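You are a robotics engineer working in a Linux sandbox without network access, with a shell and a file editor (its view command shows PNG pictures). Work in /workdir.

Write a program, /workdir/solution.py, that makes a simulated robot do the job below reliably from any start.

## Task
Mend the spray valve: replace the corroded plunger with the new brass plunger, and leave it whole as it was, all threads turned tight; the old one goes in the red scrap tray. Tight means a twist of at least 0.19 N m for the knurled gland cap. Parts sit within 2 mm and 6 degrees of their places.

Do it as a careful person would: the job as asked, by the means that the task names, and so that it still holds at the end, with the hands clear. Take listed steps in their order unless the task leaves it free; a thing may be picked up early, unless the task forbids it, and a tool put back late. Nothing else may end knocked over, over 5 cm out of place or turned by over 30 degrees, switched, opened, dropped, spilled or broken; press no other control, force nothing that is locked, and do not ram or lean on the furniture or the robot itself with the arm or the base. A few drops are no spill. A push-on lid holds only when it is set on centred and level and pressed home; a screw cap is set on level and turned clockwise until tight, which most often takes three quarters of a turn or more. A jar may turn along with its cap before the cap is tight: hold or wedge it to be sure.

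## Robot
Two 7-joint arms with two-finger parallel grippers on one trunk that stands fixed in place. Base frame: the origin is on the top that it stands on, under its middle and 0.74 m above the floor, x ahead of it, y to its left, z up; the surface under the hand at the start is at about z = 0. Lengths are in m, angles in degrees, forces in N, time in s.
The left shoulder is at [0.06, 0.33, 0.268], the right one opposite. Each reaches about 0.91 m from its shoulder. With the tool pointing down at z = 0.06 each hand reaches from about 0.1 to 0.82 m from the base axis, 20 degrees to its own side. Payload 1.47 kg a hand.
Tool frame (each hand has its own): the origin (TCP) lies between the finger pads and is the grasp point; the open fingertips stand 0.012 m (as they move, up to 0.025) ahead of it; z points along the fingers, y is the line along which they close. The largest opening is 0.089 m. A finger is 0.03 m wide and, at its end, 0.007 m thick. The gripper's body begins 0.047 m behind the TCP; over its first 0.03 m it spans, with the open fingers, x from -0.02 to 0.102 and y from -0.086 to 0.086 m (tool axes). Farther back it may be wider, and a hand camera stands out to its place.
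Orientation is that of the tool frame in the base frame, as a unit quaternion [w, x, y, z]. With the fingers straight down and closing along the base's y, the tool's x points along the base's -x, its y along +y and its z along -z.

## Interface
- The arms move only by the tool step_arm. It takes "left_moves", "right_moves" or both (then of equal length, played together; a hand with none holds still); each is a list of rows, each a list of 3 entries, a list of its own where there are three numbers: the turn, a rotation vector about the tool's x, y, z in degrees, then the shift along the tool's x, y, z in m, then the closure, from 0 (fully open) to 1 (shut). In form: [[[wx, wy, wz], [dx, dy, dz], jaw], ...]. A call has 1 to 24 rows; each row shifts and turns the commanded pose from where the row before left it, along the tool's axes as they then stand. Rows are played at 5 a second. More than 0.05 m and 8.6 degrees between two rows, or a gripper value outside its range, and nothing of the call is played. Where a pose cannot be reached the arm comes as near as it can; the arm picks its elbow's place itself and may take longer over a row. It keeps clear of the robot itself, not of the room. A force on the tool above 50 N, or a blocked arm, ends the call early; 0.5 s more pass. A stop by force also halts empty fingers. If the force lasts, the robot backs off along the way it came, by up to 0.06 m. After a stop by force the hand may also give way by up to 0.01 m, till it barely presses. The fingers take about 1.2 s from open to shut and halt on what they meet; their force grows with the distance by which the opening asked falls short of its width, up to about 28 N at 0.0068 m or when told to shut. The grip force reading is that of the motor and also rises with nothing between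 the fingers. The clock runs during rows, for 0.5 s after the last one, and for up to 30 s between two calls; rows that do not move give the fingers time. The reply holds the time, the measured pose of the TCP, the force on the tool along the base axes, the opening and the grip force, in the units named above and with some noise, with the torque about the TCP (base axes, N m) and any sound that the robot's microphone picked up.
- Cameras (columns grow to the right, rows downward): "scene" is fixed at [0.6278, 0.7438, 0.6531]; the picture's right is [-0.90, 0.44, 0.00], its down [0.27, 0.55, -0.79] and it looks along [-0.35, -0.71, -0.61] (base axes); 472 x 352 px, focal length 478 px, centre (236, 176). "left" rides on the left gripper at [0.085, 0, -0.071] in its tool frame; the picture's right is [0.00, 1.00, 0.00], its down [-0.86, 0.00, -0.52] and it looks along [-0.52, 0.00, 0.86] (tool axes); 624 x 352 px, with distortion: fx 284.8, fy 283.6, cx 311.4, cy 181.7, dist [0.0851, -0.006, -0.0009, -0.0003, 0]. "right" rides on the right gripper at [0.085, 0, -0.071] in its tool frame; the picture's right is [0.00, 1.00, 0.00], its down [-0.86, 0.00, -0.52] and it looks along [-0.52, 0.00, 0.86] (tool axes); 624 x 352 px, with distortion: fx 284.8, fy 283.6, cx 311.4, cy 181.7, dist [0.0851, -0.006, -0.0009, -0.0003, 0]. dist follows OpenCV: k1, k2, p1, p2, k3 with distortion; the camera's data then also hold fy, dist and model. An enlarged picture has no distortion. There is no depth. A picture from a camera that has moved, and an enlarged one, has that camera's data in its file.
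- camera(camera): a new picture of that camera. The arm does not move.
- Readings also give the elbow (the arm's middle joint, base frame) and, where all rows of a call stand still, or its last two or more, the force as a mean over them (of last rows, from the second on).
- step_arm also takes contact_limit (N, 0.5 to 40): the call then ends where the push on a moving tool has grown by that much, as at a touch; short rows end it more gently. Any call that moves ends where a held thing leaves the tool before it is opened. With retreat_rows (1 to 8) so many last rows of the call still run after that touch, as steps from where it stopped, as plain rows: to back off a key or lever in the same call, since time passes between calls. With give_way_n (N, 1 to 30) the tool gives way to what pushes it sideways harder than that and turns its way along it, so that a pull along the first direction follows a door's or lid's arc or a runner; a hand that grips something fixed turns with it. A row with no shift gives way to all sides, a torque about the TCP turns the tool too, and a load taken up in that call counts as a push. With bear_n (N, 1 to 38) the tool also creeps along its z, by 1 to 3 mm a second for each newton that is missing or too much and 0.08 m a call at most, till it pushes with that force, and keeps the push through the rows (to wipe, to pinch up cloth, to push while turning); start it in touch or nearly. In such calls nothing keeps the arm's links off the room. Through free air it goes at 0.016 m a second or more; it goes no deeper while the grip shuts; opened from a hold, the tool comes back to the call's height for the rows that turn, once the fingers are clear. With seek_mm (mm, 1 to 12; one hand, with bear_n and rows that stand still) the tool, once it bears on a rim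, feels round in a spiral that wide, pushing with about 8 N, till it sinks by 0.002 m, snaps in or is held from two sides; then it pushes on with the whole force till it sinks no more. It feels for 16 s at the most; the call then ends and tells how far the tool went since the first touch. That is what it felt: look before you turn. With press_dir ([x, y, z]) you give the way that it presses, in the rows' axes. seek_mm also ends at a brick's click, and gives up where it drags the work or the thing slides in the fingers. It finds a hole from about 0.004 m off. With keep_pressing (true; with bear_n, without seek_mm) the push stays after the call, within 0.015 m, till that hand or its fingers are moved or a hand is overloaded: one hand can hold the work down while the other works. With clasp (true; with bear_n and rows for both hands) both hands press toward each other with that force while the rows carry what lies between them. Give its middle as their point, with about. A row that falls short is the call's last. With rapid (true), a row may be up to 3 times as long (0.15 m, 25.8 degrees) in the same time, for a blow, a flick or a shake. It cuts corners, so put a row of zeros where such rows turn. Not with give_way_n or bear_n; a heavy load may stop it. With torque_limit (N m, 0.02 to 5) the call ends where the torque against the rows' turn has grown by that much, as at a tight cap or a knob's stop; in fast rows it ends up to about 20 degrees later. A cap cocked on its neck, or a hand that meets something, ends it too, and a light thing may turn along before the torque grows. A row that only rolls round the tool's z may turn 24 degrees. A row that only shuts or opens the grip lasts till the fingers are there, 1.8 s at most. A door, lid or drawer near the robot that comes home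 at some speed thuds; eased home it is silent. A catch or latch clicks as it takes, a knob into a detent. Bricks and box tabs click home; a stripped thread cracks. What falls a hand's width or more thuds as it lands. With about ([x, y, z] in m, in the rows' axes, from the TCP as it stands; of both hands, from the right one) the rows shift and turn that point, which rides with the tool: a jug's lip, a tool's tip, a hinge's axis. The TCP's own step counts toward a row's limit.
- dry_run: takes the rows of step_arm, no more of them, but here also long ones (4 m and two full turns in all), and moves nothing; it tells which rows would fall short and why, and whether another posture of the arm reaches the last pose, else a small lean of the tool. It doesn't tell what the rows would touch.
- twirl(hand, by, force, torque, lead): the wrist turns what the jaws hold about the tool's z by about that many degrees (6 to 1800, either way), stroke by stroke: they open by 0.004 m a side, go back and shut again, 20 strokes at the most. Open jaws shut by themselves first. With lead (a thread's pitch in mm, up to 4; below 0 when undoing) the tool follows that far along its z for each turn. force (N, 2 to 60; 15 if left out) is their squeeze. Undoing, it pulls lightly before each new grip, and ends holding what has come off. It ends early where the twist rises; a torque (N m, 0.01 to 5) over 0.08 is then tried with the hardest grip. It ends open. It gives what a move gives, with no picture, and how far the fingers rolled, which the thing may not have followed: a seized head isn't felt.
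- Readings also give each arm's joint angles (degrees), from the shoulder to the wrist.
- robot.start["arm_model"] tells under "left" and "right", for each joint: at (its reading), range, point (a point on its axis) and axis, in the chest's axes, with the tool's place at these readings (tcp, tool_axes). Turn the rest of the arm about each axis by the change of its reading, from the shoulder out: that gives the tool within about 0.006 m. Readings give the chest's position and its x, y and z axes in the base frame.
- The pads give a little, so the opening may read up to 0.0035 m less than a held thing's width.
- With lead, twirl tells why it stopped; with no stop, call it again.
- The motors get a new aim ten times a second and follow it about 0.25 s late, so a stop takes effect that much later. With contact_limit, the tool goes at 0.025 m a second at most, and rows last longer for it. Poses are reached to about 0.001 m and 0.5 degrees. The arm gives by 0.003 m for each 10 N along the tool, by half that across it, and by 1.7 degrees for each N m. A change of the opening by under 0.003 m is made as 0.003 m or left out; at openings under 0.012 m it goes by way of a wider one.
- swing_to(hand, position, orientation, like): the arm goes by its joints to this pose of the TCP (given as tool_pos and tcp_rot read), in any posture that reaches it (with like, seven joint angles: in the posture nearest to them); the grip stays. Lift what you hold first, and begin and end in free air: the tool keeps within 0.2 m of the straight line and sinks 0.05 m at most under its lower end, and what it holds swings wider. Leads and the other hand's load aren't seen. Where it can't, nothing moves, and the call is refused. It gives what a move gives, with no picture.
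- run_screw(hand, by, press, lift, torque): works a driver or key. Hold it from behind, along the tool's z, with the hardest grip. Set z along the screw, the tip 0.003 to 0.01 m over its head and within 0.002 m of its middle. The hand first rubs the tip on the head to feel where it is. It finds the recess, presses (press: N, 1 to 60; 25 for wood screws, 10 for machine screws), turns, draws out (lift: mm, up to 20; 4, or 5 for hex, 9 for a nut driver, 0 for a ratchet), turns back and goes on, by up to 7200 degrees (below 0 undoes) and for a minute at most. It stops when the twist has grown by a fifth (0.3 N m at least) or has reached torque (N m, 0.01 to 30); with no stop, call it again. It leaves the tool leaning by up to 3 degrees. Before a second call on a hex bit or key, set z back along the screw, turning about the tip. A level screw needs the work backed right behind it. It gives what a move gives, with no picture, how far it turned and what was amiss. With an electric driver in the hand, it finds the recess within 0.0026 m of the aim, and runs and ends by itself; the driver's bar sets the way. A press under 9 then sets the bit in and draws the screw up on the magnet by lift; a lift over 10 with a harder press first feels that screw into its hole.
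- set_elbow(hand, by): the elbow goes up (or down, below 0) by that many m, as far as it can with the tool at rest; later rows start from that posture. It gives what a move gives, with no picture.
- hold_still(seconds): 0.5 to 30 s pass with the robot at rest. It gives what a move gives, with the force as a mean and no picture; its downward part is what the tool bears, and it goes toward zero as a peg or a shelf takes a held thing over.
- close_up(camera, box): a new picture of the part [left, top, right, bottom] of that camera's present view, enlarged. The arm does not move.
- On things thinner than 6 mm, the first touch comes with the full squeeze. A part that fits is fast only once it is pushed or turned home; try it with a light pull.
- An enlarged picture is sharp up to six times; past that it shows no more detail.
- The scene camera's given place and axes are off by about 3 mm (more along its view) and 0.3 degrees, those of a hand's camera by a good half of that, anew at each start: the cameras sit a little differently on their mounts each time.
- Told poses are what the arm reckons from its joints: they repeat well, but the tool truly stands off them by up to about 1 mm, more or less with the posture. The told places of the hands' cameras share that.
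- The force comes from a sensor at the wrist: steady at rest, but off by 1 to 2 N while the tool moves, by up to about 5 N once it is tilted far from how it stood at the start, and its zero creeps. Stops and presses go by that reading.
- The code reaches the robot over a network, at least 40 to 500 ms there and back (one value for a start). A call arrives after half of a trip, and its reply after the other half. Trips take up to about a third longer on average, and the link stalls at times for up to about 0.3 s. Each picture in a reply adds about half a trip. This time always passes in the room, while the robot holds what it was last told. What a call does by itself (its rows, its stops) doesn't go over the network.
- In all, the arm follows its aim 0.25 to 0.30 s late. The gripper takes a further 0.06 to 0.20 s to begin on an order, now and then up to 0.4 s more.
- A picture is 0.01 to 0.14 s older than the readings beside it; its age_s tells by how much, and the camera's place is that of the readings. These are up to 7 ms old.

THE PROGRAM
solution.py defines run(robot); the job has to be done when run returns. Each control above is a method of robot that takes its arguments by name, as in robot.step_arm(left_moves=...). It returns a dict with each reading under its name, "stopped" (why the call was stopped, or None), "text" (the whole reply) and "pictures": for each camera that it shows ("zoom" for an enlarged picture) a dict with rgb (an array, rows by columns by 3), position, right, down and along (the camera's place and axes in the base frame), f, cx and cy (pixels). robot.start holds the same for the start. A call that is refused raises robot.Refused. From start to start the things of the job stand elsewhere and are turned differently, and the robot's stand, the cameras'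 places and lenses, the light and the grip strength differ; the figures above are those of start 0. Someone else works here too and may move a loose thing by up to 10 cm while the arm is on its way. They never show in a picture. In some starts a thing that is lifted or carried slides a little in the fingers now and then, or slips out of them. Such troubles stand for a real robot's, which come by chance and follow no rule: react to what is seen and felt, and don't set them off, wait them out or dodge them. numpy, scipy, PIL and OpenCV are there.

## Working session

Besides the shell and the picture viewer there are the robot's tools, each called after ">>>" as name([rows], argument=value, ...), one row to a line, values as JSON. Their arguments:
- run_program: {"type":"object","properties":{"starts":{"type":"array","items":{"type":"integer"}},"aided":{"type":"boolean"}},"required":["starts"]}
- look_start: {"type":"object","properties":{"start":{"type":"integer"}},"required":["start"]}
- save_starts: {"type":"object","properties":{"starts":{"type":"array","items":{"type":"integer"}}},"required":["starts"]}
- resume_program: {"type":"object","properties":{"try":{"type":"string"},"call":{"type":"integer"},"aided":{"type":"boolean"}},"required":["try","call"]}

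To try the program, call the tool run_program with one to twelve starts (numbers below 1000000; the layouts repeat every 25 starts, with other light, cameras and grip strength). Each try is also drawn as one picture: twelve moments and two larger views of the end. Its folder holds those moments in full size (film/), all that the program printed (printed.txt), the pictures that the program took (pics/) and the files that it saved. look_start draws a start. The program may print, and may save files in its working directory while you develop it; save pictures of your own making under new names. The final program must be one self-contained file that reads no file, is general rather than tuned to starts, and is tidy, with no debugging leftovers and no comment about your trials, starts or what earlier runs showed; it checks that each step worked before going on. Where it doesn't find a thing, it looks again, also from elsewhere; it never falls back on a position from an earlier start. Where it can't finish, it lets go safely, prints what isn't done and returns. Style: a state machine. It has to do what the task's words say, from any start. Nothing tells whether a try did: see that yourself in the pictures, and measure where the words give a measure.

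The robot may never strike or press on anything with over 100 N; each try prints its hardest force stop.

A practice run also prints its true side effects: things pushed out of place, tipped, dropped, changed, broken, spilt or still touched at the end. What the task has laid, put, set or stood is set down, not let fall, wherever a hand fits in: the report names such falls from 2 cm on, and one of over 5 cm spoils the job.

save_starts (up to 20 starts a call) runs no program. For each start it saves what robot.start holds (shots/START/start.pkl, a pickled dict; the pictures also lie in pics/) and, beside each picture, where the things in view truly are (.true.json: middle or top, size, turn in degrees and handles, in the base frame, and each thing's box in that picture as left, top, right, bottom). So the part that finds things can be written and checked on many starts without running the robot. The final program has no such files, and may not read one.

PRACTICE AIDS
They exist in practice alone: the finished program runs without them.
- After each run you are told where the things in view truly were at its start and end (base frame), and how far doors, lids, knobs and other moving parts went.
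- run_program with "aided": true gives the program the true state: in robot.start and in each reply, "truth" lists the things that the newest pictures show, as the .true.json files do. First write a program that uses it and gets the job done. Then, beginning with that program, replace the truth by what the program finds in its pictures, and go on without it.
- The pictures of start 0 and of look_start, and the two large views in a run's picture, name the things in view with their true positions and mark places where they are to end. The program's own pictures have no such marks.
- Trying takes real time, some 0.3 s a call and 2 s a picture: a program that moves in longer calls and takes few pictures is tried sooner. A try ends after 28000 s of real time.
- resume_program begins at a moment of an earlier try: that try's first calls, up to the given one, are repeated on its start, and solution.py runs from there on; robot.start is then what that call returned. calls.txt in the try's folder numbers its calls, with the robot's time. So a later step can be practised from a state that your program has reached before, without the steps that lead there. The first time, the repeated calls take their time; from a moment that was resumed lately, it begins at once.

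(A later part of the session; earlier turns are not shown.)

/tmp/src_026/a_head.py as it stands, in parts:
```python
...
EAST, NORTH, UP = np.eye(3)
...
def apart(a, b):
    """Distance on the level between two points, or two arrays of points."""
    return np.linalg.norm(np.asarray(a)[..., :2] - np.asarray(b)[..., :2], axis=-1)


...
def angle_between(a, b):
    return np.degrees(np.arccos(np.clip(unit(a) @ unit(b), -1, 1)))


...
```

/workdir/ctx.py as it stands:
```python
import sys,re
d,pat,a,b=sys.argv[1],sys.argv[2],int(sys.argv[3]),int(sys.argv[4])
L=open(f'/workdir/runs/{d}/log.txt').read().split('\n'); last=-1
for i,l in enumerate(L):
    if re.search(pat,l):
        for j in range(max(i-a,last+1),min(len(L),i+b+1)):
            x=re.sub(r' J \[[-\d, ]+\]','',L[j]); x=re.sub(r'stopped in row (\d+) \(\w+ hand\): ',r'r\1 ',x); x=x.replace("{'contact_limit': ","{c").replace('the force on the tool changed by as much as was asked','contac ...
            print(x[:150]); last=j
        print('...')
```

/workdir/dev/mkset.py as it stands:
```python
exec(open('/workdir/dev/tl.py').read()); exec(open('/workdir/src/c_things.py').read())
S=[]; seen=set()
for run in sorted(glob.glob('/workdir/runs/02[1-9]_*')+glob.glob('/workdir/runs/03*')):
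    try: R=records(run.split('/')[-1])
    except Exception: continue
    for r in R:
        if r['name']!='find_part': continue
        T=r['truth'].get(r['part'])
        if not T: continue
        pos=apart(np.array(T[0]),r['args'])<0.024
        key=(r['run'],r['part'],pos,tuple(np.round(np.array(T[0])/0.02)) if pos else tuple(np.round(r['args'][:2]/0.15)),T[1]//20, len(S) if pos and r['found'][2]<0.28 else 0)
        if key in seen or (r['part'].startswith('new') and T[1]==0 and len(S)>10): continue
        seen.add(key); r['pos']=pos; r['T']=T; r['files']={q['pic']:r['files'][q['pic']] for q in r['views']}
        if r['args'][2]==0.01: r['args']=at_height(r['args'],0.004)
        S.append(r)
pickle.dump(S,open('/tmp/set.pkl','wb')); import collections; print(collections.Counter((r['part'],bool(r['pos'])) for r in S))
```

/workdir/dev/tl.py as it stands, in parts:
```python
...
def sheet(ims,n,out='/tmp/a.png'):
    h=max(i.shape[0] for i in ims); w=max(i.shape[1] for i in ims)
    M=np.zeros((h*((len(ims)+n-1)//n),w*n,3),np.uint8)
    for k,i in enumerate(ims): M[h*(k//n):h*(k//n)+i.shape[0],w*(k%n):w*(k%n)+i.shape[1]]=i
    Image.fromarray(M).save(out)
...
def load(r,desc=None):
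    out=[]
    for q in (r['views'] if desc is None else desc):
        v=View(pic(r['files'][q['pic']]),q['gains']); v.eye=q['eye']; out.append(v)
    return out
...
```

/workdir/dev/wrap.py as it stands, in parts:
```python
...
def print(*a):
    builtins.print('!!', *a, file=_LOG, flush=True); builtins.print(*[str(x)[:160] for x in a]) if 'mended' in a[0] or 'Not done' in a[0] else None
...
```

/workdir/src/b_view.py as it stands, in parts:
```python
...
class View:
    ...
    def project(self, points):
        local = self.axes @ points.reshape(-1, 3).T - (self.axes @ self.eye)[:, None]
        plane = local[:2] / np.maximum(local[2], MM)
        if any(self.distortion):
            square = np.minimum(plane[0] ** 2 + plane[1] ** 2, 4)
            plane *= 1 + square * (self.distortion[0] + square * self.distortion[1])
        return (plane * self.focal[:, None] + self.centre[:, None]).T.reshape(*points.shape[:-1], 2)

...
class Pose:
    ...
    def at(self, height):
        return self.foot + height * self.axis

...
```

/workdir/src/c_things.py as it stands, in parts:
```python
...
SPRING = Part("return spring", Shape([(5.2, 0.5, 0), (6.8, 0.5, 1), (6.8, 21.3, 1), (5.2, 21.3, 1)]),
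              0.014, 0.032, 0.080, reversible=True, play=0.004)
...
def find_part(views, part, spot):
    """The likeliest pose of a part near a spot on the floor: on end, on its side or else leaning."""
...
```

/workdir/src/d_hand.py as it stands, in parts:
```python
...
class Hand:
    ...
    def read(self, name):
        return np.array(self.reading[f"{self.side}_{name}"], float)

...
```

```bash
cd /workdir && f(){ grep -nE '^!!|# (study|aim|grip)|T corr|STOP' runs/$1/log.txt | cut -c1-200 | awk -F: -v a=$2 '$1>a' | head -$3; }; f 027_start71 290 45; echo; f 027_start73 290 40
```

```text
331:  # study corroded plunger [ 0.2711 -0.0203  0.0056] tilt 95 -169 0.4047
352:  # study corroded plunger [ 0.2469 -0.0191  0.0344] tilt 37 30 0.1399
369:  # study corroded plunger [0.2419 0.1673 0.043 ] tilt 0 0 0.0
384:  # study corroded plunger [0.1439 0.0013 0.031 ] tilt 0 0 0.0
387:  # aim [ 0.259  -0.0226  0.0259] 11 0 rank 1 room -0.002 merit 0.0351
402:  # study corroded plunger [ 0.2715 -0.0205  0.0058] tilt 93 -169 0.3865
404:  # aim [ 0.2593 -0.0228  0.0259] -169 0 rank 1 room -0.002 merit 0.0353
406:257 step_ l 1 {'contact_limit': 4} t377.2/595 [0.2597, -0.0231, 0.0394] F [-0.1, 0.4, 1.2] T -0.01 op 0.0209 0.1 J [47, 9, 13, 142, -4, 29, -106] STOP stopped in row 1 (left hand): the force on th
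407:!! pick_up: the fingers met something on the way to the corroded plunger
413:  # aim [ 0.2672 -0.0213  0.0259] -169 0 rank 1 room -0.002 merit 0.0329
427:  # study corroded plunger [ 0.2715 -0.0201  0.0058] tilt 94 -169 0.3889
429:  # aim [ 0.2672 -0.0209  0.0259] 11 0 rank 1 room -0.002 merit 0.0329
432:275 step_ l 1 {'contact_limit': 4} t399.5/625 [0.2671, -0.0208, 0.0395] F [0.3, -0.3, 1.2] T -0.01 op 0.0212 0.1 J [40, 10, 18, 142, -6, 29, 75] STOP stopped in row 1 (left hand): the force on the
433:!! pick_up: the fingers met something on the way to the corroded plunger
439:  # aim [ 0.2515 -0.0239  0.0259] 11 0 rank 1 room -0.0027 merit 0.0329
454:  # study corroded plunger [ 0.2713 -0.0203  0.0058] tilt 93 -169 0.389
456:  # aim [ 0.2513 -0.0241  0.0259] -169 0 rank 1 room -0.0028 merit 0.0329
459:294 step_ l 1 {'contact_limit': 4} t422.9/668 [0.2511, -0.024, 0.0393] F [-0.3, 0.4, 1.6] T -0.01 op 0.0216 0.1 J [41, 9, 20, 143, -6, 28, -103] STOP stopped in row 1 (left hand): the force on the
460:!! pick_up: the fingers met something on the way to the corroded plunger
466:  # aim [ 0.2591 -0.0226  0.0294] -169 0 rank 1 room -0.002 merit 0.0098
481:  # study corroded plunger [ 0.2711 -0.0203  0.0058] tilt 95 -169 0.3884
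483:  # aim [ 0.259  -0.0226  0.0294] 11 0 rank 1 room -0.002 merit 0.0098
486:313 step_ l 1 {'contact_limit': 4} t446.5/700 [0.2596, -0.0231, 0.0395] F [0.0, -0.5, 1.0] T -0.01 op 0.0216 0.1 J [36, 10, 24, 142, -8, 29, 77] STOP stopped in row 1 (left hand): the force on the
487:!! pick_up: the fingers met something on the way to the corroded plunger
493:  # aim [ 0.2668 -0.0211  0.0294] 11 0 rank 1 room -0.002 merit 0.0074
508:  # study corroded plunger [ 0.2711 -0.0203  0.0056] tilt 95 -169 0.3885
510:  # aim [ 0.2668 -0.0211  0.0294] -169 0 rank 1 room -0.002 merit 0.0052
512:331 step_ l 1 {'contact_limit': 4} t469.1/732 [0.267, -0.0215, 0.0393] F [0.0, 0.0, 1.3] T -0.01 op 0.0212 0.0 J [36, 10, 22, 142, -8, 29, -104] STOP stopped in row 1 (left hand): the force on the
513:!! pick_up: the fingers met something on the way to the corroded plunger
519:  # aim [ 0.259  -0.0227  0.0259] -169 0 rank 1 room -0.002 merit 0.0351
533:  # study corroded plunger [ 0.2715 -0.0201  0.0056] tilt 94 -169 0.3922
535:  # aim [ 0.2593 -0.0224  0.0259] 11 0 rank 1 room -0.002 merit 0.0351
538:349 step_ l 1 {'contact_limit': 4} t491.6/757 [0.2592, -0.0229, 0.0396] F [0.0, -0.4, 0.5] T -0.03 op 0.0216 0.0 J [32, 10, 27, 142, -10, 29, 78] STOP stopped in row 1 (left hand): the force on th
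539:!! pick_up: the fingers met something on the way to the corroded plunger
545:  # aim [ 0.2672 -0.0209  0.0259] 11 0 rank 1 room -0.002 merit 0.0327
560:  # study corroded plunger [ 0.2715 -0.0201  0.0054] tilt 94 -169 0.3874
562:  # aim [ 0.2672 -0.0209  0.0259] -169 0 rank 1 room -0.002 merit 0.0325
564:367 step_ l 1 {'contact_limit': 4} t513.2/782 [0.2674, -0.0206, 0.0395] F [0.0, -0.7, 0.1] T -0.01 op 0.0212 0.0 J [34, 10, 25, 142, -9, 29, -103] STOP stopped in row 1 (left hand): the force on t
565:!! pick_up: the fingers met something on the way to the corroded plunger
571:  # aim [ 0.2715 -0.0201  0.0259] -29 0 rank 1 room -0.002 merit 0.0028
585:  # study corroded plunger [ 0.2715 -0.0199  0.0054] tilt 94 -169 0.3846
587:  # aim [ 0.2715 -0.0199  0.0259] -29 0 rank 1 room -0.002 merit 0.0028
592:      T corroded plunger [0.262, -0.02, 0.006] 95 -107.0
594:  # grip corroded plunger 0.0238 28.1 [-0.9965  0.      0.0835]
595:!! pick_up: the fingers missed the corroded plunger

331:  # study corroded plunger [0.3782 0.084  0.0052] tilt 94 -142 0.4542
334:  # aim [0.3782 0.084  0.0259] 128 0 rank 1 room -0.001 merit -0.0152
348:  # study corroded plunger [0.3784 0.084  0.005 ] tilt 93 -142 0.4422
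350:  # aim [0.3784 0.084  0.0259] 128 0 rank 1 room -0.001 merit -0.0154
354:209 step_ l 1 {'contact_limit': 4} t304.2/459 [0.3774, 0.0837, 0.0495] F [0.1, 0.1, 0.3] T 0.0 op 0.0768 0.4 J [17, 7, 20, 143, -5, 30, 169] STOP stopped in row 1 (left hand): the force on the too
355:!! pick_up: the fingers met something on the way to the corroded plunger
361:  # aim [0.3833 0.0777 0.0259] 128 0 rank 1 room -0.001 merit -0.0178
376:  # study corroded plunger [0.3784 0.0838 0.0054] tilt 94 -142 0.4431
378:  # aim [0.3833 0.0775 0.0259] 128 0 rank 1 room -0.001 merit -0.0174
382:229 step_ l 1 {'contact_limit': 4} t332.8/511 [0.3825, 0.0776, 0.0294] F [0.3, 0.0, 1.0] T 0.0 op 0.0773 0.1 J [17, 12, 20, 142, -8, 28, 172] STOP stopped in row 1 (left hand): the force on the to
383:!! pick_up: the fingers met something on the way to the corroded plunger
389:  # aim [0.3784 0.0838 0.0294] 128 0 rank 1 room -0.001 merit -0.0445
404:  # study corroded plunger [0.3784 0.084  0.005 ] tilt 94 -142 0.4408
406:  # aim [0.3784 0.084  0.0259] 128 0 rank 1 room -0.001 merit -0.0154
410:249 step_ l 1 {'contact_limit': 4} t361.6/549 [0.3775, 0.0834, 0.0494] F [-0.3, 0.2, 1.0] T 0.0 op 0.0768 0.0 J [13, 7, 24, 143, -6, 30, 171] STOP stopped in row 1 (left hand): the force on the to
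411:!! pick_up: the fingers met something on the way to the corroded plunger
417:  # aim [0.3833 0.0777 0.0259] 128 0 rank 1 room -0.001 merit -0.0178
432:  # study corroded plunger [0.3782 0.084  0.0054] tilt 94 -142 0.4469
434:  # aim [0.3782 0.084  0.0294] 128 0 rank 1 room -0.001 merit -0.0445
438:269 step_ l 1 {'contact_limit': 4} t390.1/583 [0.3777, 0.0838, 0.0493] F [0.2, 0.1, 0.4] T -0.02 op 0.0768 0.0 J [12, 8, 26, 143, -7, 30, 171] STOP stopped in row 1 (left hand): the force on the t
439:!! pick_up: the fingers met something on the way to the corroded plunger
445:  # aim [0.3831 0.0777 0.0294] 128 0 rank 1 room -0.001 merit -0.0469
460:  # study corroded plunger [0.3782 0.0838 0.005 ] tilt 94 -142 0.4531
462:  # aim [0.3831 0.0775 0.0259] 128 0 rank 1 room -0.001 merit -0.0178
466:289 step_ l 1 {'contact_limit': 4} t418.5/629 [0.3827, 0.0778, 0.0295] F [0.2, 0.4, 1.0] T -0.03 op 0.0773 0.4 J [13, 12, 24, 141, -11, 28, 174] STOP stopped in row 1 (left hand): the force on the
467:!! pick_up: the fingers met something on the way to the corroded plunger
473:  # aim [0.3831 0.0775 0.0294] 128 0 rank 1 room -0.001 merit -0.0513
488:  # study corroded plunger [0.3784 0.084  0.0056] tilt 94 -142 0.4531
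490:  # aim [0.3834 0.0777 0.0294] 128 0 rank 1 room -0.001 merit -0.0447
494:309 step_ l 1 {'contact_limit': 4} t448.5/665 [0.3823, 0.0777, 0.0295] F [0.2, 0.3, 0.6] T -0.03 op 0.0768 0.2 J [13, 12, 24, 142, -10, 28, 174] STOP stopped in row 1 (left hand): the force on the
497:      T corroded plunger [0.375, 0.079, 0.006] 95 130.0
498:  # grip corroded plunger 0.0547 0.4 [-0. -1.  0.]
499:!! pick_up: the fingers missed the corroded plunger
505:  # aim [0.3784 0.084  0.0294] 128 0 rank 1 room -0.001 merit -0.0423
520:  # study corroded plunger [0.3748 0.0804 0.0054] tilt 93 -142 0.457
522:  # aim [0.3748 0.0804 0.0294] 128 0 rank 1 room -0.001 merit -0.0445
526:331 step_ l 1 {'contact_limit': 4} t480.3/700 [0.3748, 0.0812, 0.0494] F [-0.2, 0.2, 0.5] T -0.01 op 0.0768 0.6 J [10, 8, 28, 143, -7, 30, 171] STOP stopped in row 1 (left hand): the force on the 
527:!! pick_up: the fingers met something on the way to the corroded plunger
533:  # aim [0.3748 0.0804 0.0259] 128 0 rank 1 room -0.001 merit -0.015
548:  # study corroded plunger [0.3752 0.0804 0.005 ] tilt 93 -142 0.4641
```

```bash
cd /workdir && f(){ grep -nE "^!!|# (study|aim|grip)|T $4" runs/$1/log.txt | cut -c1-130 | awk -F: -v a=$2 '$1>a' | head -$3; }; f 027_start84 180 34 'gland bush'; echo; f 027_start83 440 24 'return'; echo; grep -nE "^!!|# (study|aim|grip)" runs/027_start83/log.txt | cut -c1-130 | tail -42 | head -36
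```

```text
181:      T gland bush [0.336, 0.177, 0.154] 0 -121.0
189:      T gland bush [0.408, 0.225, 0.01] 90 -114.0
191:!! INJECT gland bush [0.4769, 0.3711, 0.1168]
192:!! set_down: the held thing left the tool
235:  # study gland bush [0.4077 0.2249 0.0085] tilt 89 156 0.4545
244:  # grip return spring 0.014 22.3 [ 0.  0. -1.]
264:  # aim [0.496  0.3787 0.0347] -122 0.0 rank 1 room 0.0307 merit 0.0478
284:  # grip corroded plunger 0.0075 27.9 [ 0.  0. -1.]
304:  # aim [ 0.1872 -0.0469  0.0581] -103 0.0 rank 1 room 0.023 merit 0.0456
318:  # aim [0.5156 0.3036 0.058 ] -100 0.0 rank 1 room 0.039 merit 0.11
324:  # aim [0.5158 0.3036 0.058 ] -100 0.0 rank 1 room 0.0389 merit 0.11
329:  # grip new brass plunger 0.0075 27.9 [ 0.  0. -1.]
357:  # aim [0.4965 0.3782 0.036 ] -110 0.0 rank 1 room 0.0238 merit 0.11
363:  # aim [0.4967 0.3783 0.036 ] -110 0.0 rank 1 room 0.024 merit 0.11
368:  # grip return spring 0.0145 22.8 [ 0.  0. -1.]
399:  # aim [0.4061 0.2256 0.0259] -24 0 rank 1 room -0.001 merit 0.038
414:  # study gland bush [0.4077 0.2249 0.0083] tilt 90 155 0.451
416:  # aim [0.4061 0.2257 0.0259] -25 0 rank 1 room -0.001 merit 0.0378
420:!! pick_up: the fingers met something on the way to the gland bush
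426:  # aim [0.4133 0.2223 0.0259] -25 0 rank 1 room -0.001 merit 0.0354
441:  # study gland bush [0.4077 0.2251 0.0089] tilt 90 156 0.4658
443:  # aim [0.4134 0.2226 0.0259] -24 0 rank 1 room -0.001 merit 0.036
447:!! pick_up: the fingers met something on the way to the gland bush
453:  # aim [0.406  0.2258 0.0294] -24 0 rank 1 room -0.001 merit 0.0349
468:  # study gland bush [0.4075 0.2249 0.0083] tilt 90 -24 0.4371
470:  # aim [0.4091 0.2242 0.0294] -24 0 rank 1 room -0.001 merit 0.0343
474:!! pick_up: the fingers met something on the way to the gland bush
480:  # aim [0.4165 0.2209 0.0294] -24 0 rank 1 room -0.001 merit 0.0319
495:  # study gland bush [0.4079 0.2249 0.0085] tilt 90 -24 0.4563
497:  # aim [0.4169 0.2209 0.0294] -24 0 rank 1 room -0.001 merit 0.0321
501:!! pick_up: the fingers met something on the way to the gland bush
507:  # aim [0.3989 0.2289 0.0259] -24 0 rank 1 room -0.0021 merit 0.0356
522:  # study gland bush [0.4077 0.2249 0.0085] tilt 90 156 0.436
524:  # aim [0.3987 0.2288 0.0259] -24 0 rank 1 room -0.0024 merit 0.0356

453:  # aim [0.4853 0.4736 0.0339] 139 -25 rank 1 room -0.002 merit 0.0671
468:  # study return spring [0.4965 0.4639 0.0112] tilt 89 -39 0.3866
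470:  # aim [0.4849 0.4734 0.0339] 141 -25 rank 1 room -0.002 merit 0.0667
475:      T return spring [0.496, 0.463, 0.011] 90 49.0
479:  # grip return spring 0.0168 27.6 [ 0.9162 -0.     -0.4008]
481:      T return spring [0.495, 0.463, 0.03] 90 50.0
487:      T return spring [0.479, 0.428, 0.027] 73 177.0
492:      T return spring [0.428, 0.396, 0.011] 90 -145.0
496:      T return spring [0.416, 0.387, 0.011] 90 35.0
505:!! set_down: the return spring has slipped out
549:  # study return spring [0.416  0.3871 0.0111] tilt 89 -54 0.3345
566:  # study return spring [0.48   0.3809 0.01  ] tilt 80 148 0.0157
585:  # study return spring [0.4718 0.2977 0.0124] tilt 89 68 0.2568
604:  # study return spring [0.3888 0.3371 0.0141] tilt 37 112 0.2283
607:  # aim [0.4296 0.3685 0.0339] -54 -25 rank 1 room 0.0117 merit 0.0642
622:  # study return spring [0.4158 0.3875 0.0108] tilt 88 -54 0.3335
624:  # aim [0.4293 0.3689 0.0339] -54 -25 rank 1 room 0.0115 merit 0.064
630:  # grip return spring 0.0137 16.2 [ 0.8948 -0.     -0.4465]
632:      T return spring [0.416, 0.388, 0.031] 90 34.0
635:      T return spring [0.417, 0.387, 0.109] 90 34.0
637:      T return spring [0.491, 0.383, 0.101] 115 43.0
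641:  # aim [0.4052 0.3769 0.0379] -43 63.48 rank 1 room 0.0238 merit 0.0463
644:      T return spring [0.428, 0.386, 0.015] 180 -66.0
645:!! set_down: stopped in row 11 (left hand): the held thing left the tool; the commanded pose is now the measured one

1027:  # aim [0.3917 0.3325 0.0315] 60 0.0 rank 1 room -0.002 merit 0.102
1031:!! pick_up: the fingers met something on the way to the gland bush
1037:  # aim [0.4031 0.3522 0.0374] 60 -25 rank 1 room 0.0069 merit 0.0429
1052:  # study gland bush [0.3939 0.3358 0.0081] tilt 1 111 0.6337
1054:  # aim [0.4033 0.352  0.0374] -120 25 rank 1 room 0.0068 merit 0.0429
1059:  # grip gland bush 0.012 0.1 [ 0.4226  0.     -0.9063]
1060:!! pick_up: the fingers missed the gland bush
1066:  # aim [0.3993 0.3451 0.0339] -120 25 rank 1 room -0.0009 merit 0.0658
1081:  # study gland bush [0.3939 0.3358 0.0079] tilt 0 0 0.6352
1083:  # aim [0.3993 0.3451 0.0339] 60 -25 rank 1 room -0.0009 merit 0.0658
1088:  # grip gland bush 0.0187 16.7 [-0.4226  0.     -0.9063]
1099:  # aim [0.4535 0.4119 0.0338] 139 -25.0 rank 1 room 0.0274 merit 0.0482
1123:  # study gland bush [0.4617 0.4053 0.0083] tilt 0 -56 0.6472
1126:  # aim [0.4617 0.4053 0.0315] -120 0.0 rank 1 room 0.022 merit 0.11
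1132:  # aim [0.4611 0.4051 0.0315] -120 0.0 rank 1 room 0.0225 merit 0.11
1137:  # grip gland bush 0.0184 17.3 [ 0.  0. -1.]
1166:  # aim [0.5422 0.4218 0.05  ] -110 0.0 rank 1 room 0.09 merit 0.11
1185:  # study knurled gland cap [0.547  0.4476 0.0297] tilt 147 62 0.5338
1187:  # aim [0.5543 0.4612 0.047 ] 62 -25 rank 1 room 0.1248 merit 0.042
1192:  # grip knurled gland cap 0.0355 16.8 [0.849  0.     0.5284]
1203:  # aim [0.4684 0.4178 0.0436] 61 31.89 rank 1 room 0.0479 merit 0.0699
1227:  # study knurled gland cap [0.4683 0.4227 0.0209] tilt 91 61 0.3845
1230:  # aim [0.4777 0.4398 0.0374] 61 -25 rank 1 room 0.0304 merit 0.072
1244:  # study knurled gland cap [0.4685 0.4227 0.0211] tilt 91 61 0.3799
1246:  # aim [0.4779 0.4398 0.0339] 61 -25 rank 1 room 0.0228 merit 0.072
1252:  # grip knurled gland cap 0.0348 16.8 [ 0.9163  0.     -0.4005]
1264:  # aim [0.4505 0.4379 0.0446] -18 66.39 rank 1 room 0.0606 merit 0.051
1294:  # study knurled gland cap [0.4621 0.4332 0.0246] tilt 1 170 0.5254
1297:  # aim [0.4621 0.4332 0.05  ] 130 0.0 rank 1 room 0.0698 merit 0.11
1302:  # aim [0.462  0.4332 0.05  ] 130 0.0 rank 1 room 0.0698 merit 0.11
1306:  # grip knurled gland cap 0.0352 16.9 [ 0.  0. -1.]
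1375:  # aim [0.4715 0.324  0.0315] -110 0.0 rank 1 room 0.023 merit 0.11
1396:  # study blue push cap [0.4741 0.2984 0.0132] tilt 0 51 0.7473
1398:  # aim [0.4741 0.2984 0.0315] 60 0.0 rank 1 room 0.0037 merit 0.11
1402:!! pick_up: the fingers met something on the way to the blue push cap
1408:  # aim [0.4741 0.2984 0.0315] 20 0.0 rank 1 room -0.002 merit 0.11
```

```bash
cd /workdir && python3 ctx.py 027_start86 'fell short' 22 6 | cut -c1-260; python3 ctx.py 027_start90 'passed its limit at 67' 22 8 | cut -c1-260
```

```text
272 step_ r 1  t466.3/730 [0.2886, -0.1904, 0.1846] F [0.4, 0.1, 0.1] T 0.0 op 0.0285 0.1  
273 step_ r 21  t472.8/735 [-0.015, -0.1375, 0.116] F [0.4, 0.3, 0.4] T 0.0 op 0.089 0.0  
274 close_up right
275 step_ r 1  t474.7/738 [-0.0149, -0.1375, 0.116] F [0.3, 0.2, 0.2] T 0.0 op 0.089 0.0  
276 step_ r 8  t477.3/740 [-0.0147, -0.1372, 0.1162] F [0.5, -0.2, 0.1] T 0.0 op 0.089 0.0  
277 close_up right
278 step_ r 1  t479.1/742 [-0.0147, -0.1371, 0.1163] F [0.5, -0.2, 0.1] T 0.0 op 0.089 0.0  
279 step_ r 8  t481.7/745 [-0.0146, -0.1375, 0.1163] F [0.6, 0.0, 0.3] T -0.01 op 0.089 0.1  
280 close_up right
  # tint 
  # cpu find_part 0.9
  # study gland bush [-0.0146 -0.1376  0.0089] tilt 89 91 0.4756
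281 dry_run right hand would fall short: row 9, 10 (row 9: the arm would meet the robot's body; short by 0.007 m and 0.0 degrees; another posture of t
282 dry_run every row is in reach
  # aim [-0.0163 -0.1397  0.0299] 231 -25 rank 2 room 0.0187 merit 0.032
283 step_ r 1  t485.4/751 [-0.0146, -0.1375, 0.1163] F [0.5, 0.1, 0.2] T 0.0 op 0.089 0.1  
284 step_ r 8  t489.9/754 [-0.0166, -0.1396, 0.054] F [-0.8, 0.6, 0.0] T -0.06 op 0.0339 0.1  
285 step_ r 1 {c4} t491.7/756 [-0.017, -0.1395, 0.0307] F [-0.9, 0.5, -0.2] T -0.06 op 0.0339 0.1  
286 step_ r 1  t494.1/758 [-0.017, -0.1397, 0.0307] F [-0.8, 0.5, -0.2] T -0.07 op 0.0195 27.4  
  # grip gland bush 0.0195 27.4 [ 0.9112 -0.     -0.4119]
287 step_ r 1  t495.3/759 [-0.0161, -0.1389, 0.0367] F [-0.8, 0.9, 0.1] T -0.08 op 0.0195 28.6  right hand out of reach, approached as far as the arm 
      T gland bush [-0.014, -0.136, 0.015] 90 -178.0
!! pick_up: the arm fell short of its aim
== recover gland bush 2
288 dry_run right hand would fall short: row 1, 2 (row 1: the arm would meet the robot's body; short by 0.038 m and 0.0 degrees; another posture of th
289 swing_to REFUSED it found no way there; nothing moved
!! recover: the arm finds no way: it found no way there; nothing moved
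== recover gland bush 2
290 dry_run right hand would fall short: row 1, 2 (row 1: the arm would meet the robot's body; short by 0.038 m and 0.0 degrees; another posture of th
...
431 close_up left
432 step_ l 1  t626.5/895 [0.2829, 0.271, 0.1771] F [-1.5, -0.6, 0.1] T 0.0 op 0.0888 0.2  
433 step_ l 8  t629.0/898 [0.2823, 0.271, 0.1774] F [-1.1, -0.5, 0.3] T 0.0 op 0.0888 0.1  
434 close_up left
  # tint 
  # cpu find_part 2.0
  # study return spring [0.2833 0.2697 0.0228] tilt 82 -164 0.2316
435 dry_run left hand would fall short: row 7, 8, 9, 10, 11, 12, 13, 14 (row 7: the arm would meet the robot's body; short by 0.016 m and 4.0 degrees;
436 dry_run left hand would fall short: row 6, 7, 8, 9, 10, 11, 12, 13, 14 (row 6: the arm would meet the robot's body; short by 0.006 m and 0.0 degre
437 dry_run every row is in reach
438 dry_run left hand would fall short: row 12, 13, 14 (row 12: the arm would meet the robot's body; short by 0.016 m and 3.0 degrees; no clear postur
439 dry_run left hand would fall short: row 13, 14 (row 13: the arm would meet the robot's body; short by 0.03 m and 2.0 degrees; no clear posture rea
440 dry_run left hand would fall short: row 11, 12, 13, 14 (row 11: the arm would meet the robot's body; short by 0.012 m and 4.0 degrees; no clear po
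441 dry_run every row is in reach
442 dry_run every row is in reach
443 dry_run every row is in reach
444 step_ l 1  t635.4/912 [0.2823, 0.271, 0.1773] F [-1.0, -0.4, 0.4] T 0.0 op 0.0888 0.1  
445 step_ l 14  t639.0/915 [0.5863, 0.2914, 0.3018] F [-1.1, -0.2, 0.4] T 0.0 op 0.0888 0.2  
446 close_up left
447 step_ l 1  t640.5/918 [0.5861, 0.2914, 0.3018] F [-0.9, -0.2, 0.3] T 0.01 op 0.0888 0.1  
448 set_e l 0 {'by': 0.2} t641.9/920 [0.586, 0.2913, 0.3018] F [-0.9, -0.5, 0.5] T 0.01 op 0.0888 0.0  left hand out of reach, approached as far as th
449 swing l 0  t643.0/921 [0.5854, 0.2909, 0.3007] F [-1.2, -0.5, 0.3] T 0.0 op 0.0888 0.1  
450 step_ l 8  t645.1/923 [0.5775, 0.263, 0.2985] F [-2.4, -1.5, 2.8] T 0.01 op 0.0888 0.2 STOP stops so far: 1, the hardest at 67 N r7 the force on t
!! search: r7 the force on the tool passed its limit at 67 N (the readings are from after the stop)
== recover  1
451 dry_run every row is in reach
452 step_ l 1  t646.4/924 [0.5735, 0.2601, 0.2955] F [-7.9, -1.7, -0.8] T -0.33 op 0.0888 0.0  stops so far: 1, the hardest at 67 N
!! recover: the arm fell short of its aim
== recover  1
453 dry_run every row is in reach
454 step_ l 1  t647.7/926 [0.5732, 0.2624, 0.2997] F [-5.7, 0.0, -2.4] T -0.12 op 0.0888 0.1  stops so far: 1, the hardest at 67 N
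...
455 swing l 0  t648.8/928 [0.5735, 0.26, 0.3006] F [-1.6, -0.4, 0.1] T 0.01 op 0.0888 0.1  stops so far: 1, the hardest at 67 N
...
```

```bash
cd /workdir && grep -nE '^(44[4-9]|45[0-6]|61[0-6]) ' runs/027_start90/log.txt | cut -c1-330; ls runs/027_start90/film; grep -E '# bench' runs/027_start90/log.txt | head -3
```

```text
642:444 step_ l 1  t635.4/912 [0.2823, 0.271, 0.1773] F [-1.0, -0.4, 0.4] T 0.0 op 0.0888 0.1 J [48, -56, -30, 163, -26, 71, -91]  
643:445 step_ l 14  t639.0/915 [0.5863, 0.2914, 0.3018] F [-1.1, -0.2, 0.4] T 0.0 op 0.0888 0.2 J [56, 17, -60, 93, 15, 79, -126]  
644:446 close_up left
645:447 step_ l 1  t640.5/918 [0.5861, 0.2914, 0.3018] F [-0.9, -0.2, 0.3] T 0.01 op 0.0888 0.1 J [56, 17, -60, 93, 15, 79, -126]  
646:448 set_e l 0 {'by': 0.2} t641.9/920 [0.586, 0.2913, 0.3018] F [-0.9, -0.5, 0.5] T 0.01 op 0.0888 0.0 J [42, 13, -43, 93, 9, 78, -121]  left hand out of reach, approached as far as the arm can: row 1
647:449 swing l 0  t643.0/921 [0.5854, 0.2909, 0.3007] F [-1.2, -0.5, 0.3] T 0.0 op 0.0888 0.1 J [42, 12, -43, 93, 8, 78, -121]  
648:450 step_ l 8  t645.1/923 [0.5775, 0.263, 0.2985] F [-2.4, -1.5, 2.8] T 0.01 op 0.0888 0.2 J [54, 6, -48, 102, 3, 68, -20] STOP stops so far: 1, the hardest at 67 N stopped in row 7 (left hand): the force on the tool passed its limit at 67 N (the readings are from after the stop); the commanded pose is now the measured one
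651:451 dry_run every row is in reach
652:452 step_ l 1  t646.4/924 [0.5735, 0.2601, 0.2955] F [-7.9, -1.7, -0.8] T -0.33 op 0.0888 0.0 J [51, 8, -48, 99, 9, 73, -24]  stops so far: 1, the hardest at 67 N
655:453 dry_run every row is in reach
656:454 step_ l 1  t647.7/926 [0.5732, 0.2624, 0.2997] F [-5.7, 0.0, -2.4] T -0.12 op 0.0888 0.1 J [51, 8, -48, 98, 7, 74, -22]  stops so far: 1, the hardest at 67 N
657:455 swing l 0  t648.8/928 [0.5735, 0.26, 0.3006] F [-1.6, -0.4, 0.1] T 0.01 op 0.0888 0.1 J [52, 8, -47, 99, 7, 73, -22]  stops so far: 1, the hardest at 67 N
659:456 step_ l 1  t649.9/929 [0.5736, 0.2601, 0.3006] F [-1.6, -0.1, 0.0] T 0.01 op 0.0888 0.1 J [52, 8, -47, 99, 7, 73, -22]  stops so far: 1, the hardest at 67 N
849:610 step_ l 1  t854.6/1201 [0.1595, 0.4872, 0.1155] F [-1.4, -0.9, 0.4] T 0.01 op 0.0883 0.1 J [108, 62, -162, 178, 18, 63, -128]  stops so far: 1, the hardest at 67 N
850:611 set_e l 0 {'by': 0.2} t855.8/1201 [0.1595, 0.487, 0.1154] F [-1.1, -0.2, 0.5] T 0.01 op 0.0883 0.1 J [112, 61, -167, 179, 13, 62, -125]  left hand out of reach, approached as far as the arm can: row 1 stops so far: 1, the hardest at 67 N
851:612 swing l 0  t856.9/1202 [0.1595, 0.4873, 0.1156] F [-1.1, -0.6, 0.3] T 0.02 op 0.0883 0.1 J [110, 61, -164, 178, 16, 63, -127]  stops so far: 1, the hardest at 67 N
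852:613 step_ l 12  t860.8/1205 [0.2049, 0.3766, 0.1444] F [-1.4, -0.3, 0.1] T 0.01 op 0.0284 0.0 J [92, 117, -132, 172, 52, 123, -138]  left hand out of reach, approached as far as the arm can: row 5 (row 5: the arm would meet the robot's body; short by 0.008 m and 0.0 degrees) stops so far: 1, the hardest at 67 N
855:614 dry_run every row is in reach
856:615 step_ l 1  t862.1/1206 [0.2048, 0.3766, 0.1443] F [-1.3, -0.1, 0.2] T 0.01 op 0.0284 0.1 J [92, 117, -132, 172, 52, 122, -138]  stops so far: 1, the hardest at 67 N
857:616 set_e l 0 {'by': 0.2} t863.2/1207 [0.2049, 0.3767, 0.1443] F [-1.5, -0.2, 0.2] T 0.01 op 0.0284 0.1 J [92, 117, -132, 172, 52, 122, -138]  left hand out of reach, approached as far as the arm can: row 1 stops so far: 1, the hardest at 67 N
00_0s.png
01_34s.png
02_70s.png
03_98s.png
04_147s.png
05_209s.png
06_294s.png
07_406s.png
08_565s.png
09_666s.png
10_781s.png
11_894s.png
  # bench 236.0 [0.5397 0.1808 0.    ] 3.7447 0.8919
  # bench 236.0 [0.5397 0.1808 0.    ] 3.7447 0.8919
  # bench 236.0 [0.5397 0.1808 0.    ] 3.7447 0.8919
```

View /workdir/runs/027_start90/film.png

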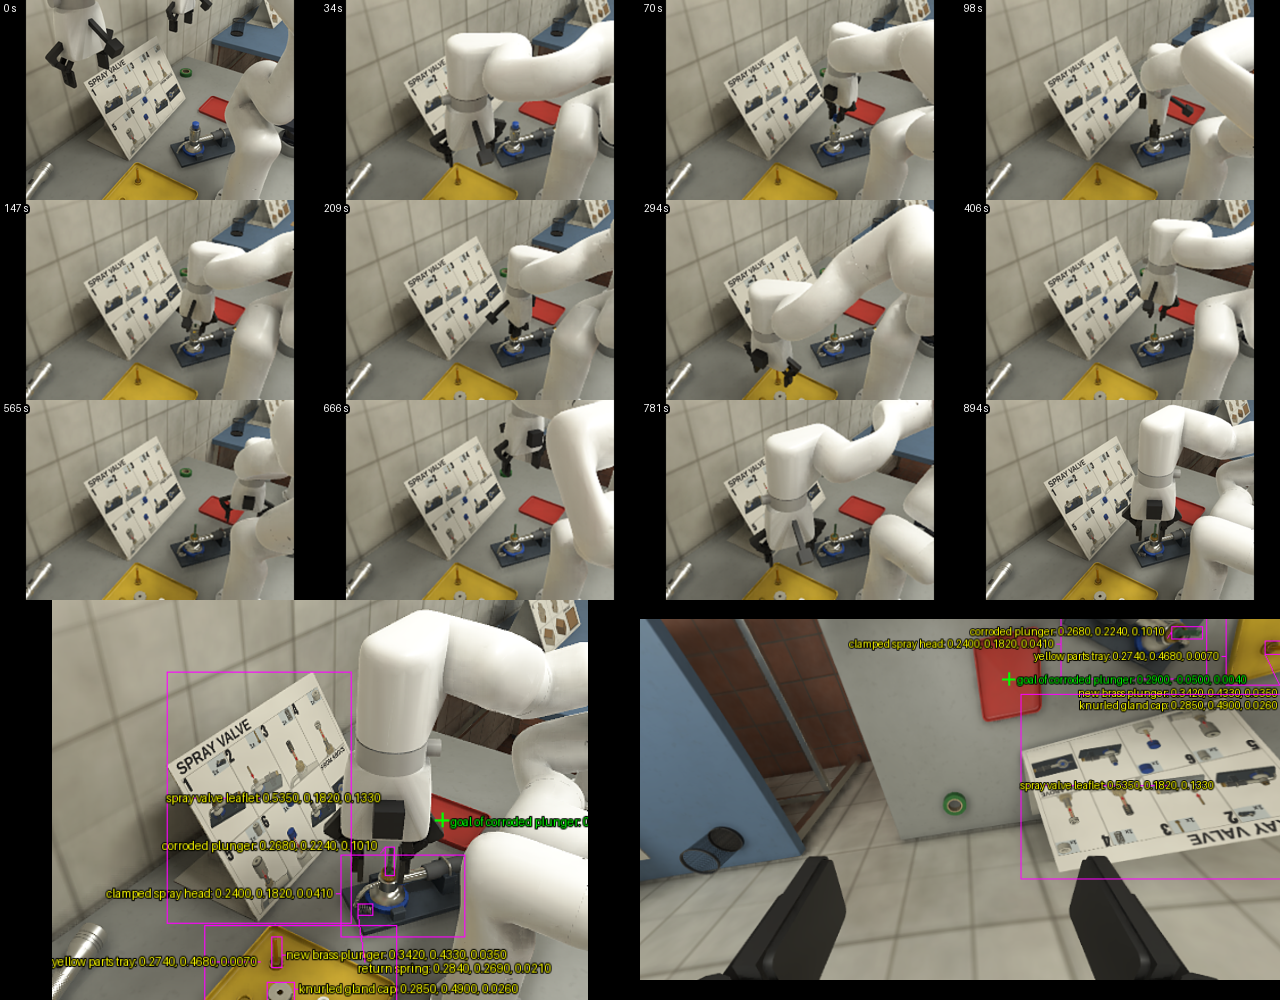

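```bash
cd /workdir && sed -n 60,140p src/a_head.py; python3 dev/mkset.py; cat > dev/t_spring.py <<'E'
exec(open('/workdir/dev/tl.py').read()); src=open('/workdir/src/c_things.py').read()
for a,b in zip(sys.argv[1::2],sys.argv[2::2]): assert a in src,a; src=src.replace(a,b)
exec(src); S=[r for r in pickle.load(open('/tmp/set.pkl','rb')) if 'spring' in r['part']]; P=[];N=[]
for r in S:
    p=find_part(load(r),SPRING,r['args']); T=r['T']; e=np.linalg.norm(p.at(SPRING.shape.height/2)-T[0])*1000
    if r['pos']: P.append((round(p.score,2),round(e,1),T[1],round(angle_between(p.axis,UP)),r['run'][2:3]+r['run'][-2:]))
    else:
        near=min(((apart(np.array(t[0]),p.foot),n) for n,t in r['truth'].items()))
        N.append((round(p.score,2),near[1][:8] if near[0]<0.03 else '',r['run'][2:3]+r['run'][-2:]))
print(sorted(P)); print(sorted(N)[::-1][:14],len(N))
E
timeout 500 python3 dev/t_spring.py
```

```text
def grid(*ranges):
    """All combinations of the values in the ranges, as an array with one more dimension."""
    return np.stack(np.meshgrid(*ranges, indexing="ij"), axis=-1)


def polygon(corners, count):
    """Points and tangents along the sides of a closed polygon, so many to a side."""
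    ends = np.roll(corners, -1, axis=0)
    points = np.linspace(corners, ends, count, endpoint=False, axis=1)
    return points.reshape(-1, 3), np.repeat(unit(ends - corners), count, axis=0)


def peaks(scores, count, size=3):
    """Indices of the highest local maxima of an array, best first."""
    found = np.argwhere(scores == ndimage.maximum_filter(scores, size=size))
    return [tuple(index) for index in found[np.argsort(-scores[tuple(found.T)])][:count]]


class Shape:
    """A solid of revolution, from its half section: (radius, height, shows as an edge) in mm."""

    CELL = 0.1 * MM

    def __init__(self, *sections):
        self.sections = [np.array(section, float) * [MM, MM, 1] for section in sections]
        self.corners = np.vstack(self.sections)[:, :2]
        self.radius, self.height = self.corners.max(axis=0)
        self.solid = np.zeros((int(self.height / self.CELL) + 3, int(self.radius / self.CELL) + 3), np.uint8)
        for section in self.sections:
            cv2.fillPoly(self.solid, [np.round(section[:, :2] / self.CELL).astype(np.int32)], 1)
        self.solid[0] = 0
        self.solid = cv2.erode(self.solid, np.ones((5, 5), np.uint8))

    def on(self, other, height):
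        """This shape standing at a height above the foot of another, as one shape."""
        raised = [section + [0, height, 0] for section in self.sections]
        return Shape(*[section / [MM, MM, 1] for section in other.sections + raised])

    def contains(self, points):
        rows = (points[..., 2] / self.CELL).astype(int).clip(0, self.solid.shape[0] - 1)
        columns = (np.hypot(points[..., 0], points[..., 1]) / self.CELL).astype(int)
        return self.solid[rows, columns.clip(0, self.solid.shape[1] - 1)] > 0

    @functools.cache
    def outline(self, distance, height, spacing):
        """Points and tangents of the edges that are seen from a place along x, all in the shape's frame."""
        points, tangents = [], []
        for section in self.sections:
            slopes = np.roll(section[:, :2], -1, axis=0) - section[:, :2]
            normals = unit(slopes)[:, ::-1] * [1, -1]
            for i, (radius, z, sharp) in enumerate(section):
                if radius == 0:
                    continue
                angles = np.linspace(-180, 180, int(2 * np.pi * radius / spacing), endpoint=False)
                outward = distance * np.cos(np.radians(angles)) - radius
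                before, after = (n[0] * outward + n[1] * (height - z) > 0 for n in normals[[i - 1, i]])
                angles = angles[before | after if sharp else before ^ after]
                points.append(radius * heading(angles) + z * UP)
                tangents.append(heading(angles + 90))
                limb = (radius * normals[i, 0] - normals[i, 1] * (height - z), distance * normals[i, 0])
                if abs(limb[0]) < abs(limb[1]):
                    count = int(np.linalg.norm(slopes[i]) / spacing)
                    for sign in (-1, 1):
                        out = heading(sign * np.degrees(np.arccos(limb[0] / limb[1])))
                        along = slopes[i, 0] * out + slopes[i, 1] * UP
                        points.append(radius * out + z * UP + np.outer((np.arange(count) + 0.5) / max(count, 1), along))
                        tangents.append(np.tile(unit(along), (count, 1)))
        points, tangents = np.vstack(points), np.vstack(tangents)
        towards_eye = unit((distance, 0, height) - points)
        rays = points[:, None] + towards_eye[:, None] * np.arange(0.5 * MM, 0.08, 0.7 * MM)[:, None]
        seen = ~self.contains(rays).any(axis=1)
        return points[seen], tangents[seen]


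Counter({('knurled gland cap', True): 49, ('return spring', False): 26, ('knurled gland cap', False): 24, ('return spring', True): 23, ('blue push cap', True): 20, ('corroded plunger', True): 13, ('new brass plunger', True): 12, ('gland bush', True): 10, ('corroded plunger', False): 10, ('blue push cap', False): 8, ('gland bush', False): 3, ('new brass plunger', False): 2})
[(0.2, np.float64(30.8), 90, 83, '790'), (0.22, np.float64(2.6), 90, 81, '790'), (0.22, np.float64(31.1), 90, 85, '790'), (0.22, np.float64(31.4), 90, 86, '790'), (0.23, np.float64(2.1), 90, 82, '790'), (0.23, np.float64(2.1), 90, 83, '790'), (0.25, np.float64(1.3), 90, 81, '790'), (0.28, np.float64(0.4), 90, 89, '678'), (0.3, np.float64(0.3), 90, 88, '678'), (0.33, np.float64(0.1), 90, 89, '783'), (0.34, np.float64(0.5), 90, 89, '682'), (0.34, np.float64(0.6), 90, 88, '358'), (0.34, np.float64(0.6), 90, 89, '358'), (0.36, np.float64(0.7), 90, 89, '783'), (0.45, np.float64(0.8), 0, 1, '150'), (0.48, np.float64(1.0), 0, 0, '785'), (0.53, np.float64(0.8), 180, 1, '358'), (0.54, np.float64(0.4), 0, 1, '456'), (0.54, np.float64(0.6), 0, 0, '565'), (0.55, np.float64(0.7), 0, 0, '781'), (0.56, np.float64(0.8), 0, 0, '674'), (0.56, np.float64(0.9), 0, 0, '678'), (0.56, np.float64(1.1), 0, 1, '787')]
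[(0.55, 'return s', '783'), (0.29, 'blue pus', '358'), (0.27, '', '790'), (0.25, 'blue pus', '790'), (0.24, 'blue pus', '682'), (0.21, 'gland bu', '783'), (0.21, '', '790'), (0.19, 'gland bu', '678'), (0.15, 'knurled ', '783'), (0.13, 'knurled ', '682'), (0.13, 'knurled ', '678'), (0.12, '', '790'), (0.11, 'knurled ', '790'), (0.11, '', '790')] 26
```

```bash
cd /workdir && cat > dev/t_spring2.py <<'E'
exec(open('/workdir/dev/tl.py').read()); exec(open('/workdir/src/c_things.py').read())
S=[r for r in pickle.load(open('/tmp/set.pkl','rb')) if 'spring' in r['part'] and r['pos']]
ims=[];done=set()
for r in S:
    k=(r['run'],r['T'][1])
    if k in done or r['run'][-2:] not in ('90','83','85','58'): continue
    done.add(k)
    for v in load(r):
        u=v.project(np.array(r['T'][0])); ims.append(cv2.resize(cv2.getRectSubPix(v.rgb.clip(0,255).astype(np.uint8),(130,130),tuple(map(float,u))),None,fx=2,fy=2,interpolation=cv2.INTER_CUBIC))
sheet(ims[:12],6)
E
python3 dev/t_spring2.py
```

```text
(no output)
```

View /tmp/a.png

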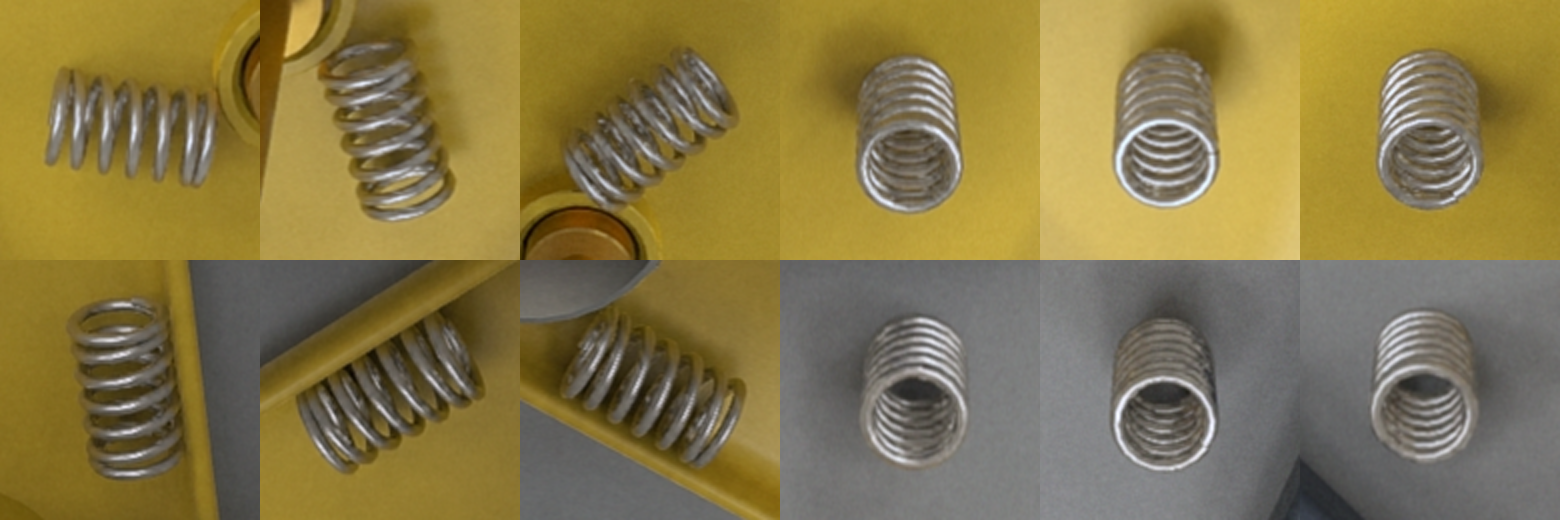

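```bash
cd /workdir && sed -i 's/round(e,1)/float(round(e,1))/' dev/t_spring.py; (timeout 550 python3 dev/t_spring.py "(6.8, 0.5, 1), (6.8, 21.3, 1)" "*[(6.8, z, 1) for z in np.linspace(0.5, 21.3, 8)]" > /tmp/o1 &  timeout 550 python3 dev/t_spring.py "(6.8, 0.5, 1), (6.8, 21.3, 1)" "*[(6.8, z, 1) for z in np.linspace(0.5, 21.3, 5)]" > /tmp/o2; wait); cat /tmp/o1 /tmp/o2
```

```text
[(0.07, 22.5, 90, 84, '790'), (0.08, 6.2, 90, 2, '783'), (0.08, 6.6, 90, 15, '358'), (0.08, 22.5, 90, 86, '790'), (0.08, 28.7, 90, 83, '790'), (0.08, 33.4, 90, 35, '790'), (0.09, 3.9, 90, 6, '783'), (0.09, 6.0, 90, 8, '358'), (0.09, 28.2, 90, 77, '790'), (0.1, 5.3, 90, 11, '682'), (0.11, 5.0, 90, 15, '678'), (0.11, 6.5, 90, 6, '790'), (0.11, 6.6, 90, 7, '790'), (0.13, 7.9, 90, 16, '678'), (0.34, 2.6, 0, 15, '785'), (0.44, 0.6, 0, 0, '565'), (0.44, 1.0, 0, 0, '150'), (0.45, 1.3, 0, 0, '678'), (0.46, 0.8, 180, 0, '358'), (0.47, 1.1, 0, 0, '674'), (0.47, 1.6, 0, 1, '787'), (0.48, 0.7, 0, 1, '456'), (0.48, 0.9, 0, 0, '781')]
[(0.5, 'return s', '783'), (0.19, 'gland bu', '783'), (0.19, 'gland bu', '678'), (0.19, 'blue pus', '358'), (0.17, 'blue pus', '682'), (0.16, 'knurled ', '678'), (0.15, 'knurled ', '783'), (0.15, 'blue pus', '790'), (0.13, '', '790'), (0.13, '', '790'), (0.11, '', '790'), (0.11, '', '790'), (0.11, '', '358'), (0.1, 'knurled ', '790')] 26
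[(0.08, 5.7, 90, 25, '783'), (0.09, 5.5, 90, 18, '358'), (0.1, 4.4, 90, 13, '682'), (0.1, 5.7, 90, 4, '790'), (0.11, 4.8, 90, 12, '358'), (0.12, 29.3, 90, 33, '790'), (0.13, 5.5, 90, 28, '678'), (0.13, 6.8, 90, 24, '678'), (0.13, 29.3, 90, 33, '790'), (0.13, 29.5, 90, 34, '790'), (0.13, 29.9, 90, 33, '790'), (0.13, 30.2, 90, 32, '790'), (0.13, 30.2, 90, 33, '790'), (0.35, 1.3, 90, 87, '783'), (0.38, 2.1, 0, 9, '785'), (0.44, 0.9, 0, 2, '150'), (0.47, 0.5, 0, 1, '565'), (0.49, 0.7, 180, 1, '358'), (0.49, 1.1, 0, 0, '678'), (0.5, 0.7, 0, 1, '456'), (0.5, 1.0, 0, 1, '674'), (0.51, 0.5, 0, 1, '781'), (0.51, 1.1, 0, 1, '787')]
[(0.52, 'return s', '783'), (0.21, 'blue pus', '358'), (0.2, 'gland bu', '678'), (0.19, 'gland bu', '783'), (0.19, 'blue pus', '682'), (0.17, 'blue pus', '790'), (0.15, 'knurled ', '783'), (0.15, 'knurled ', '678'), (0.15, '', '790'), (0.15, '', '790'), (0.14, 'knurled ', '790'), (0.12, 'knurled ', '358'), (0.11, '', '790'), (0.1, '', '790')] 26
```

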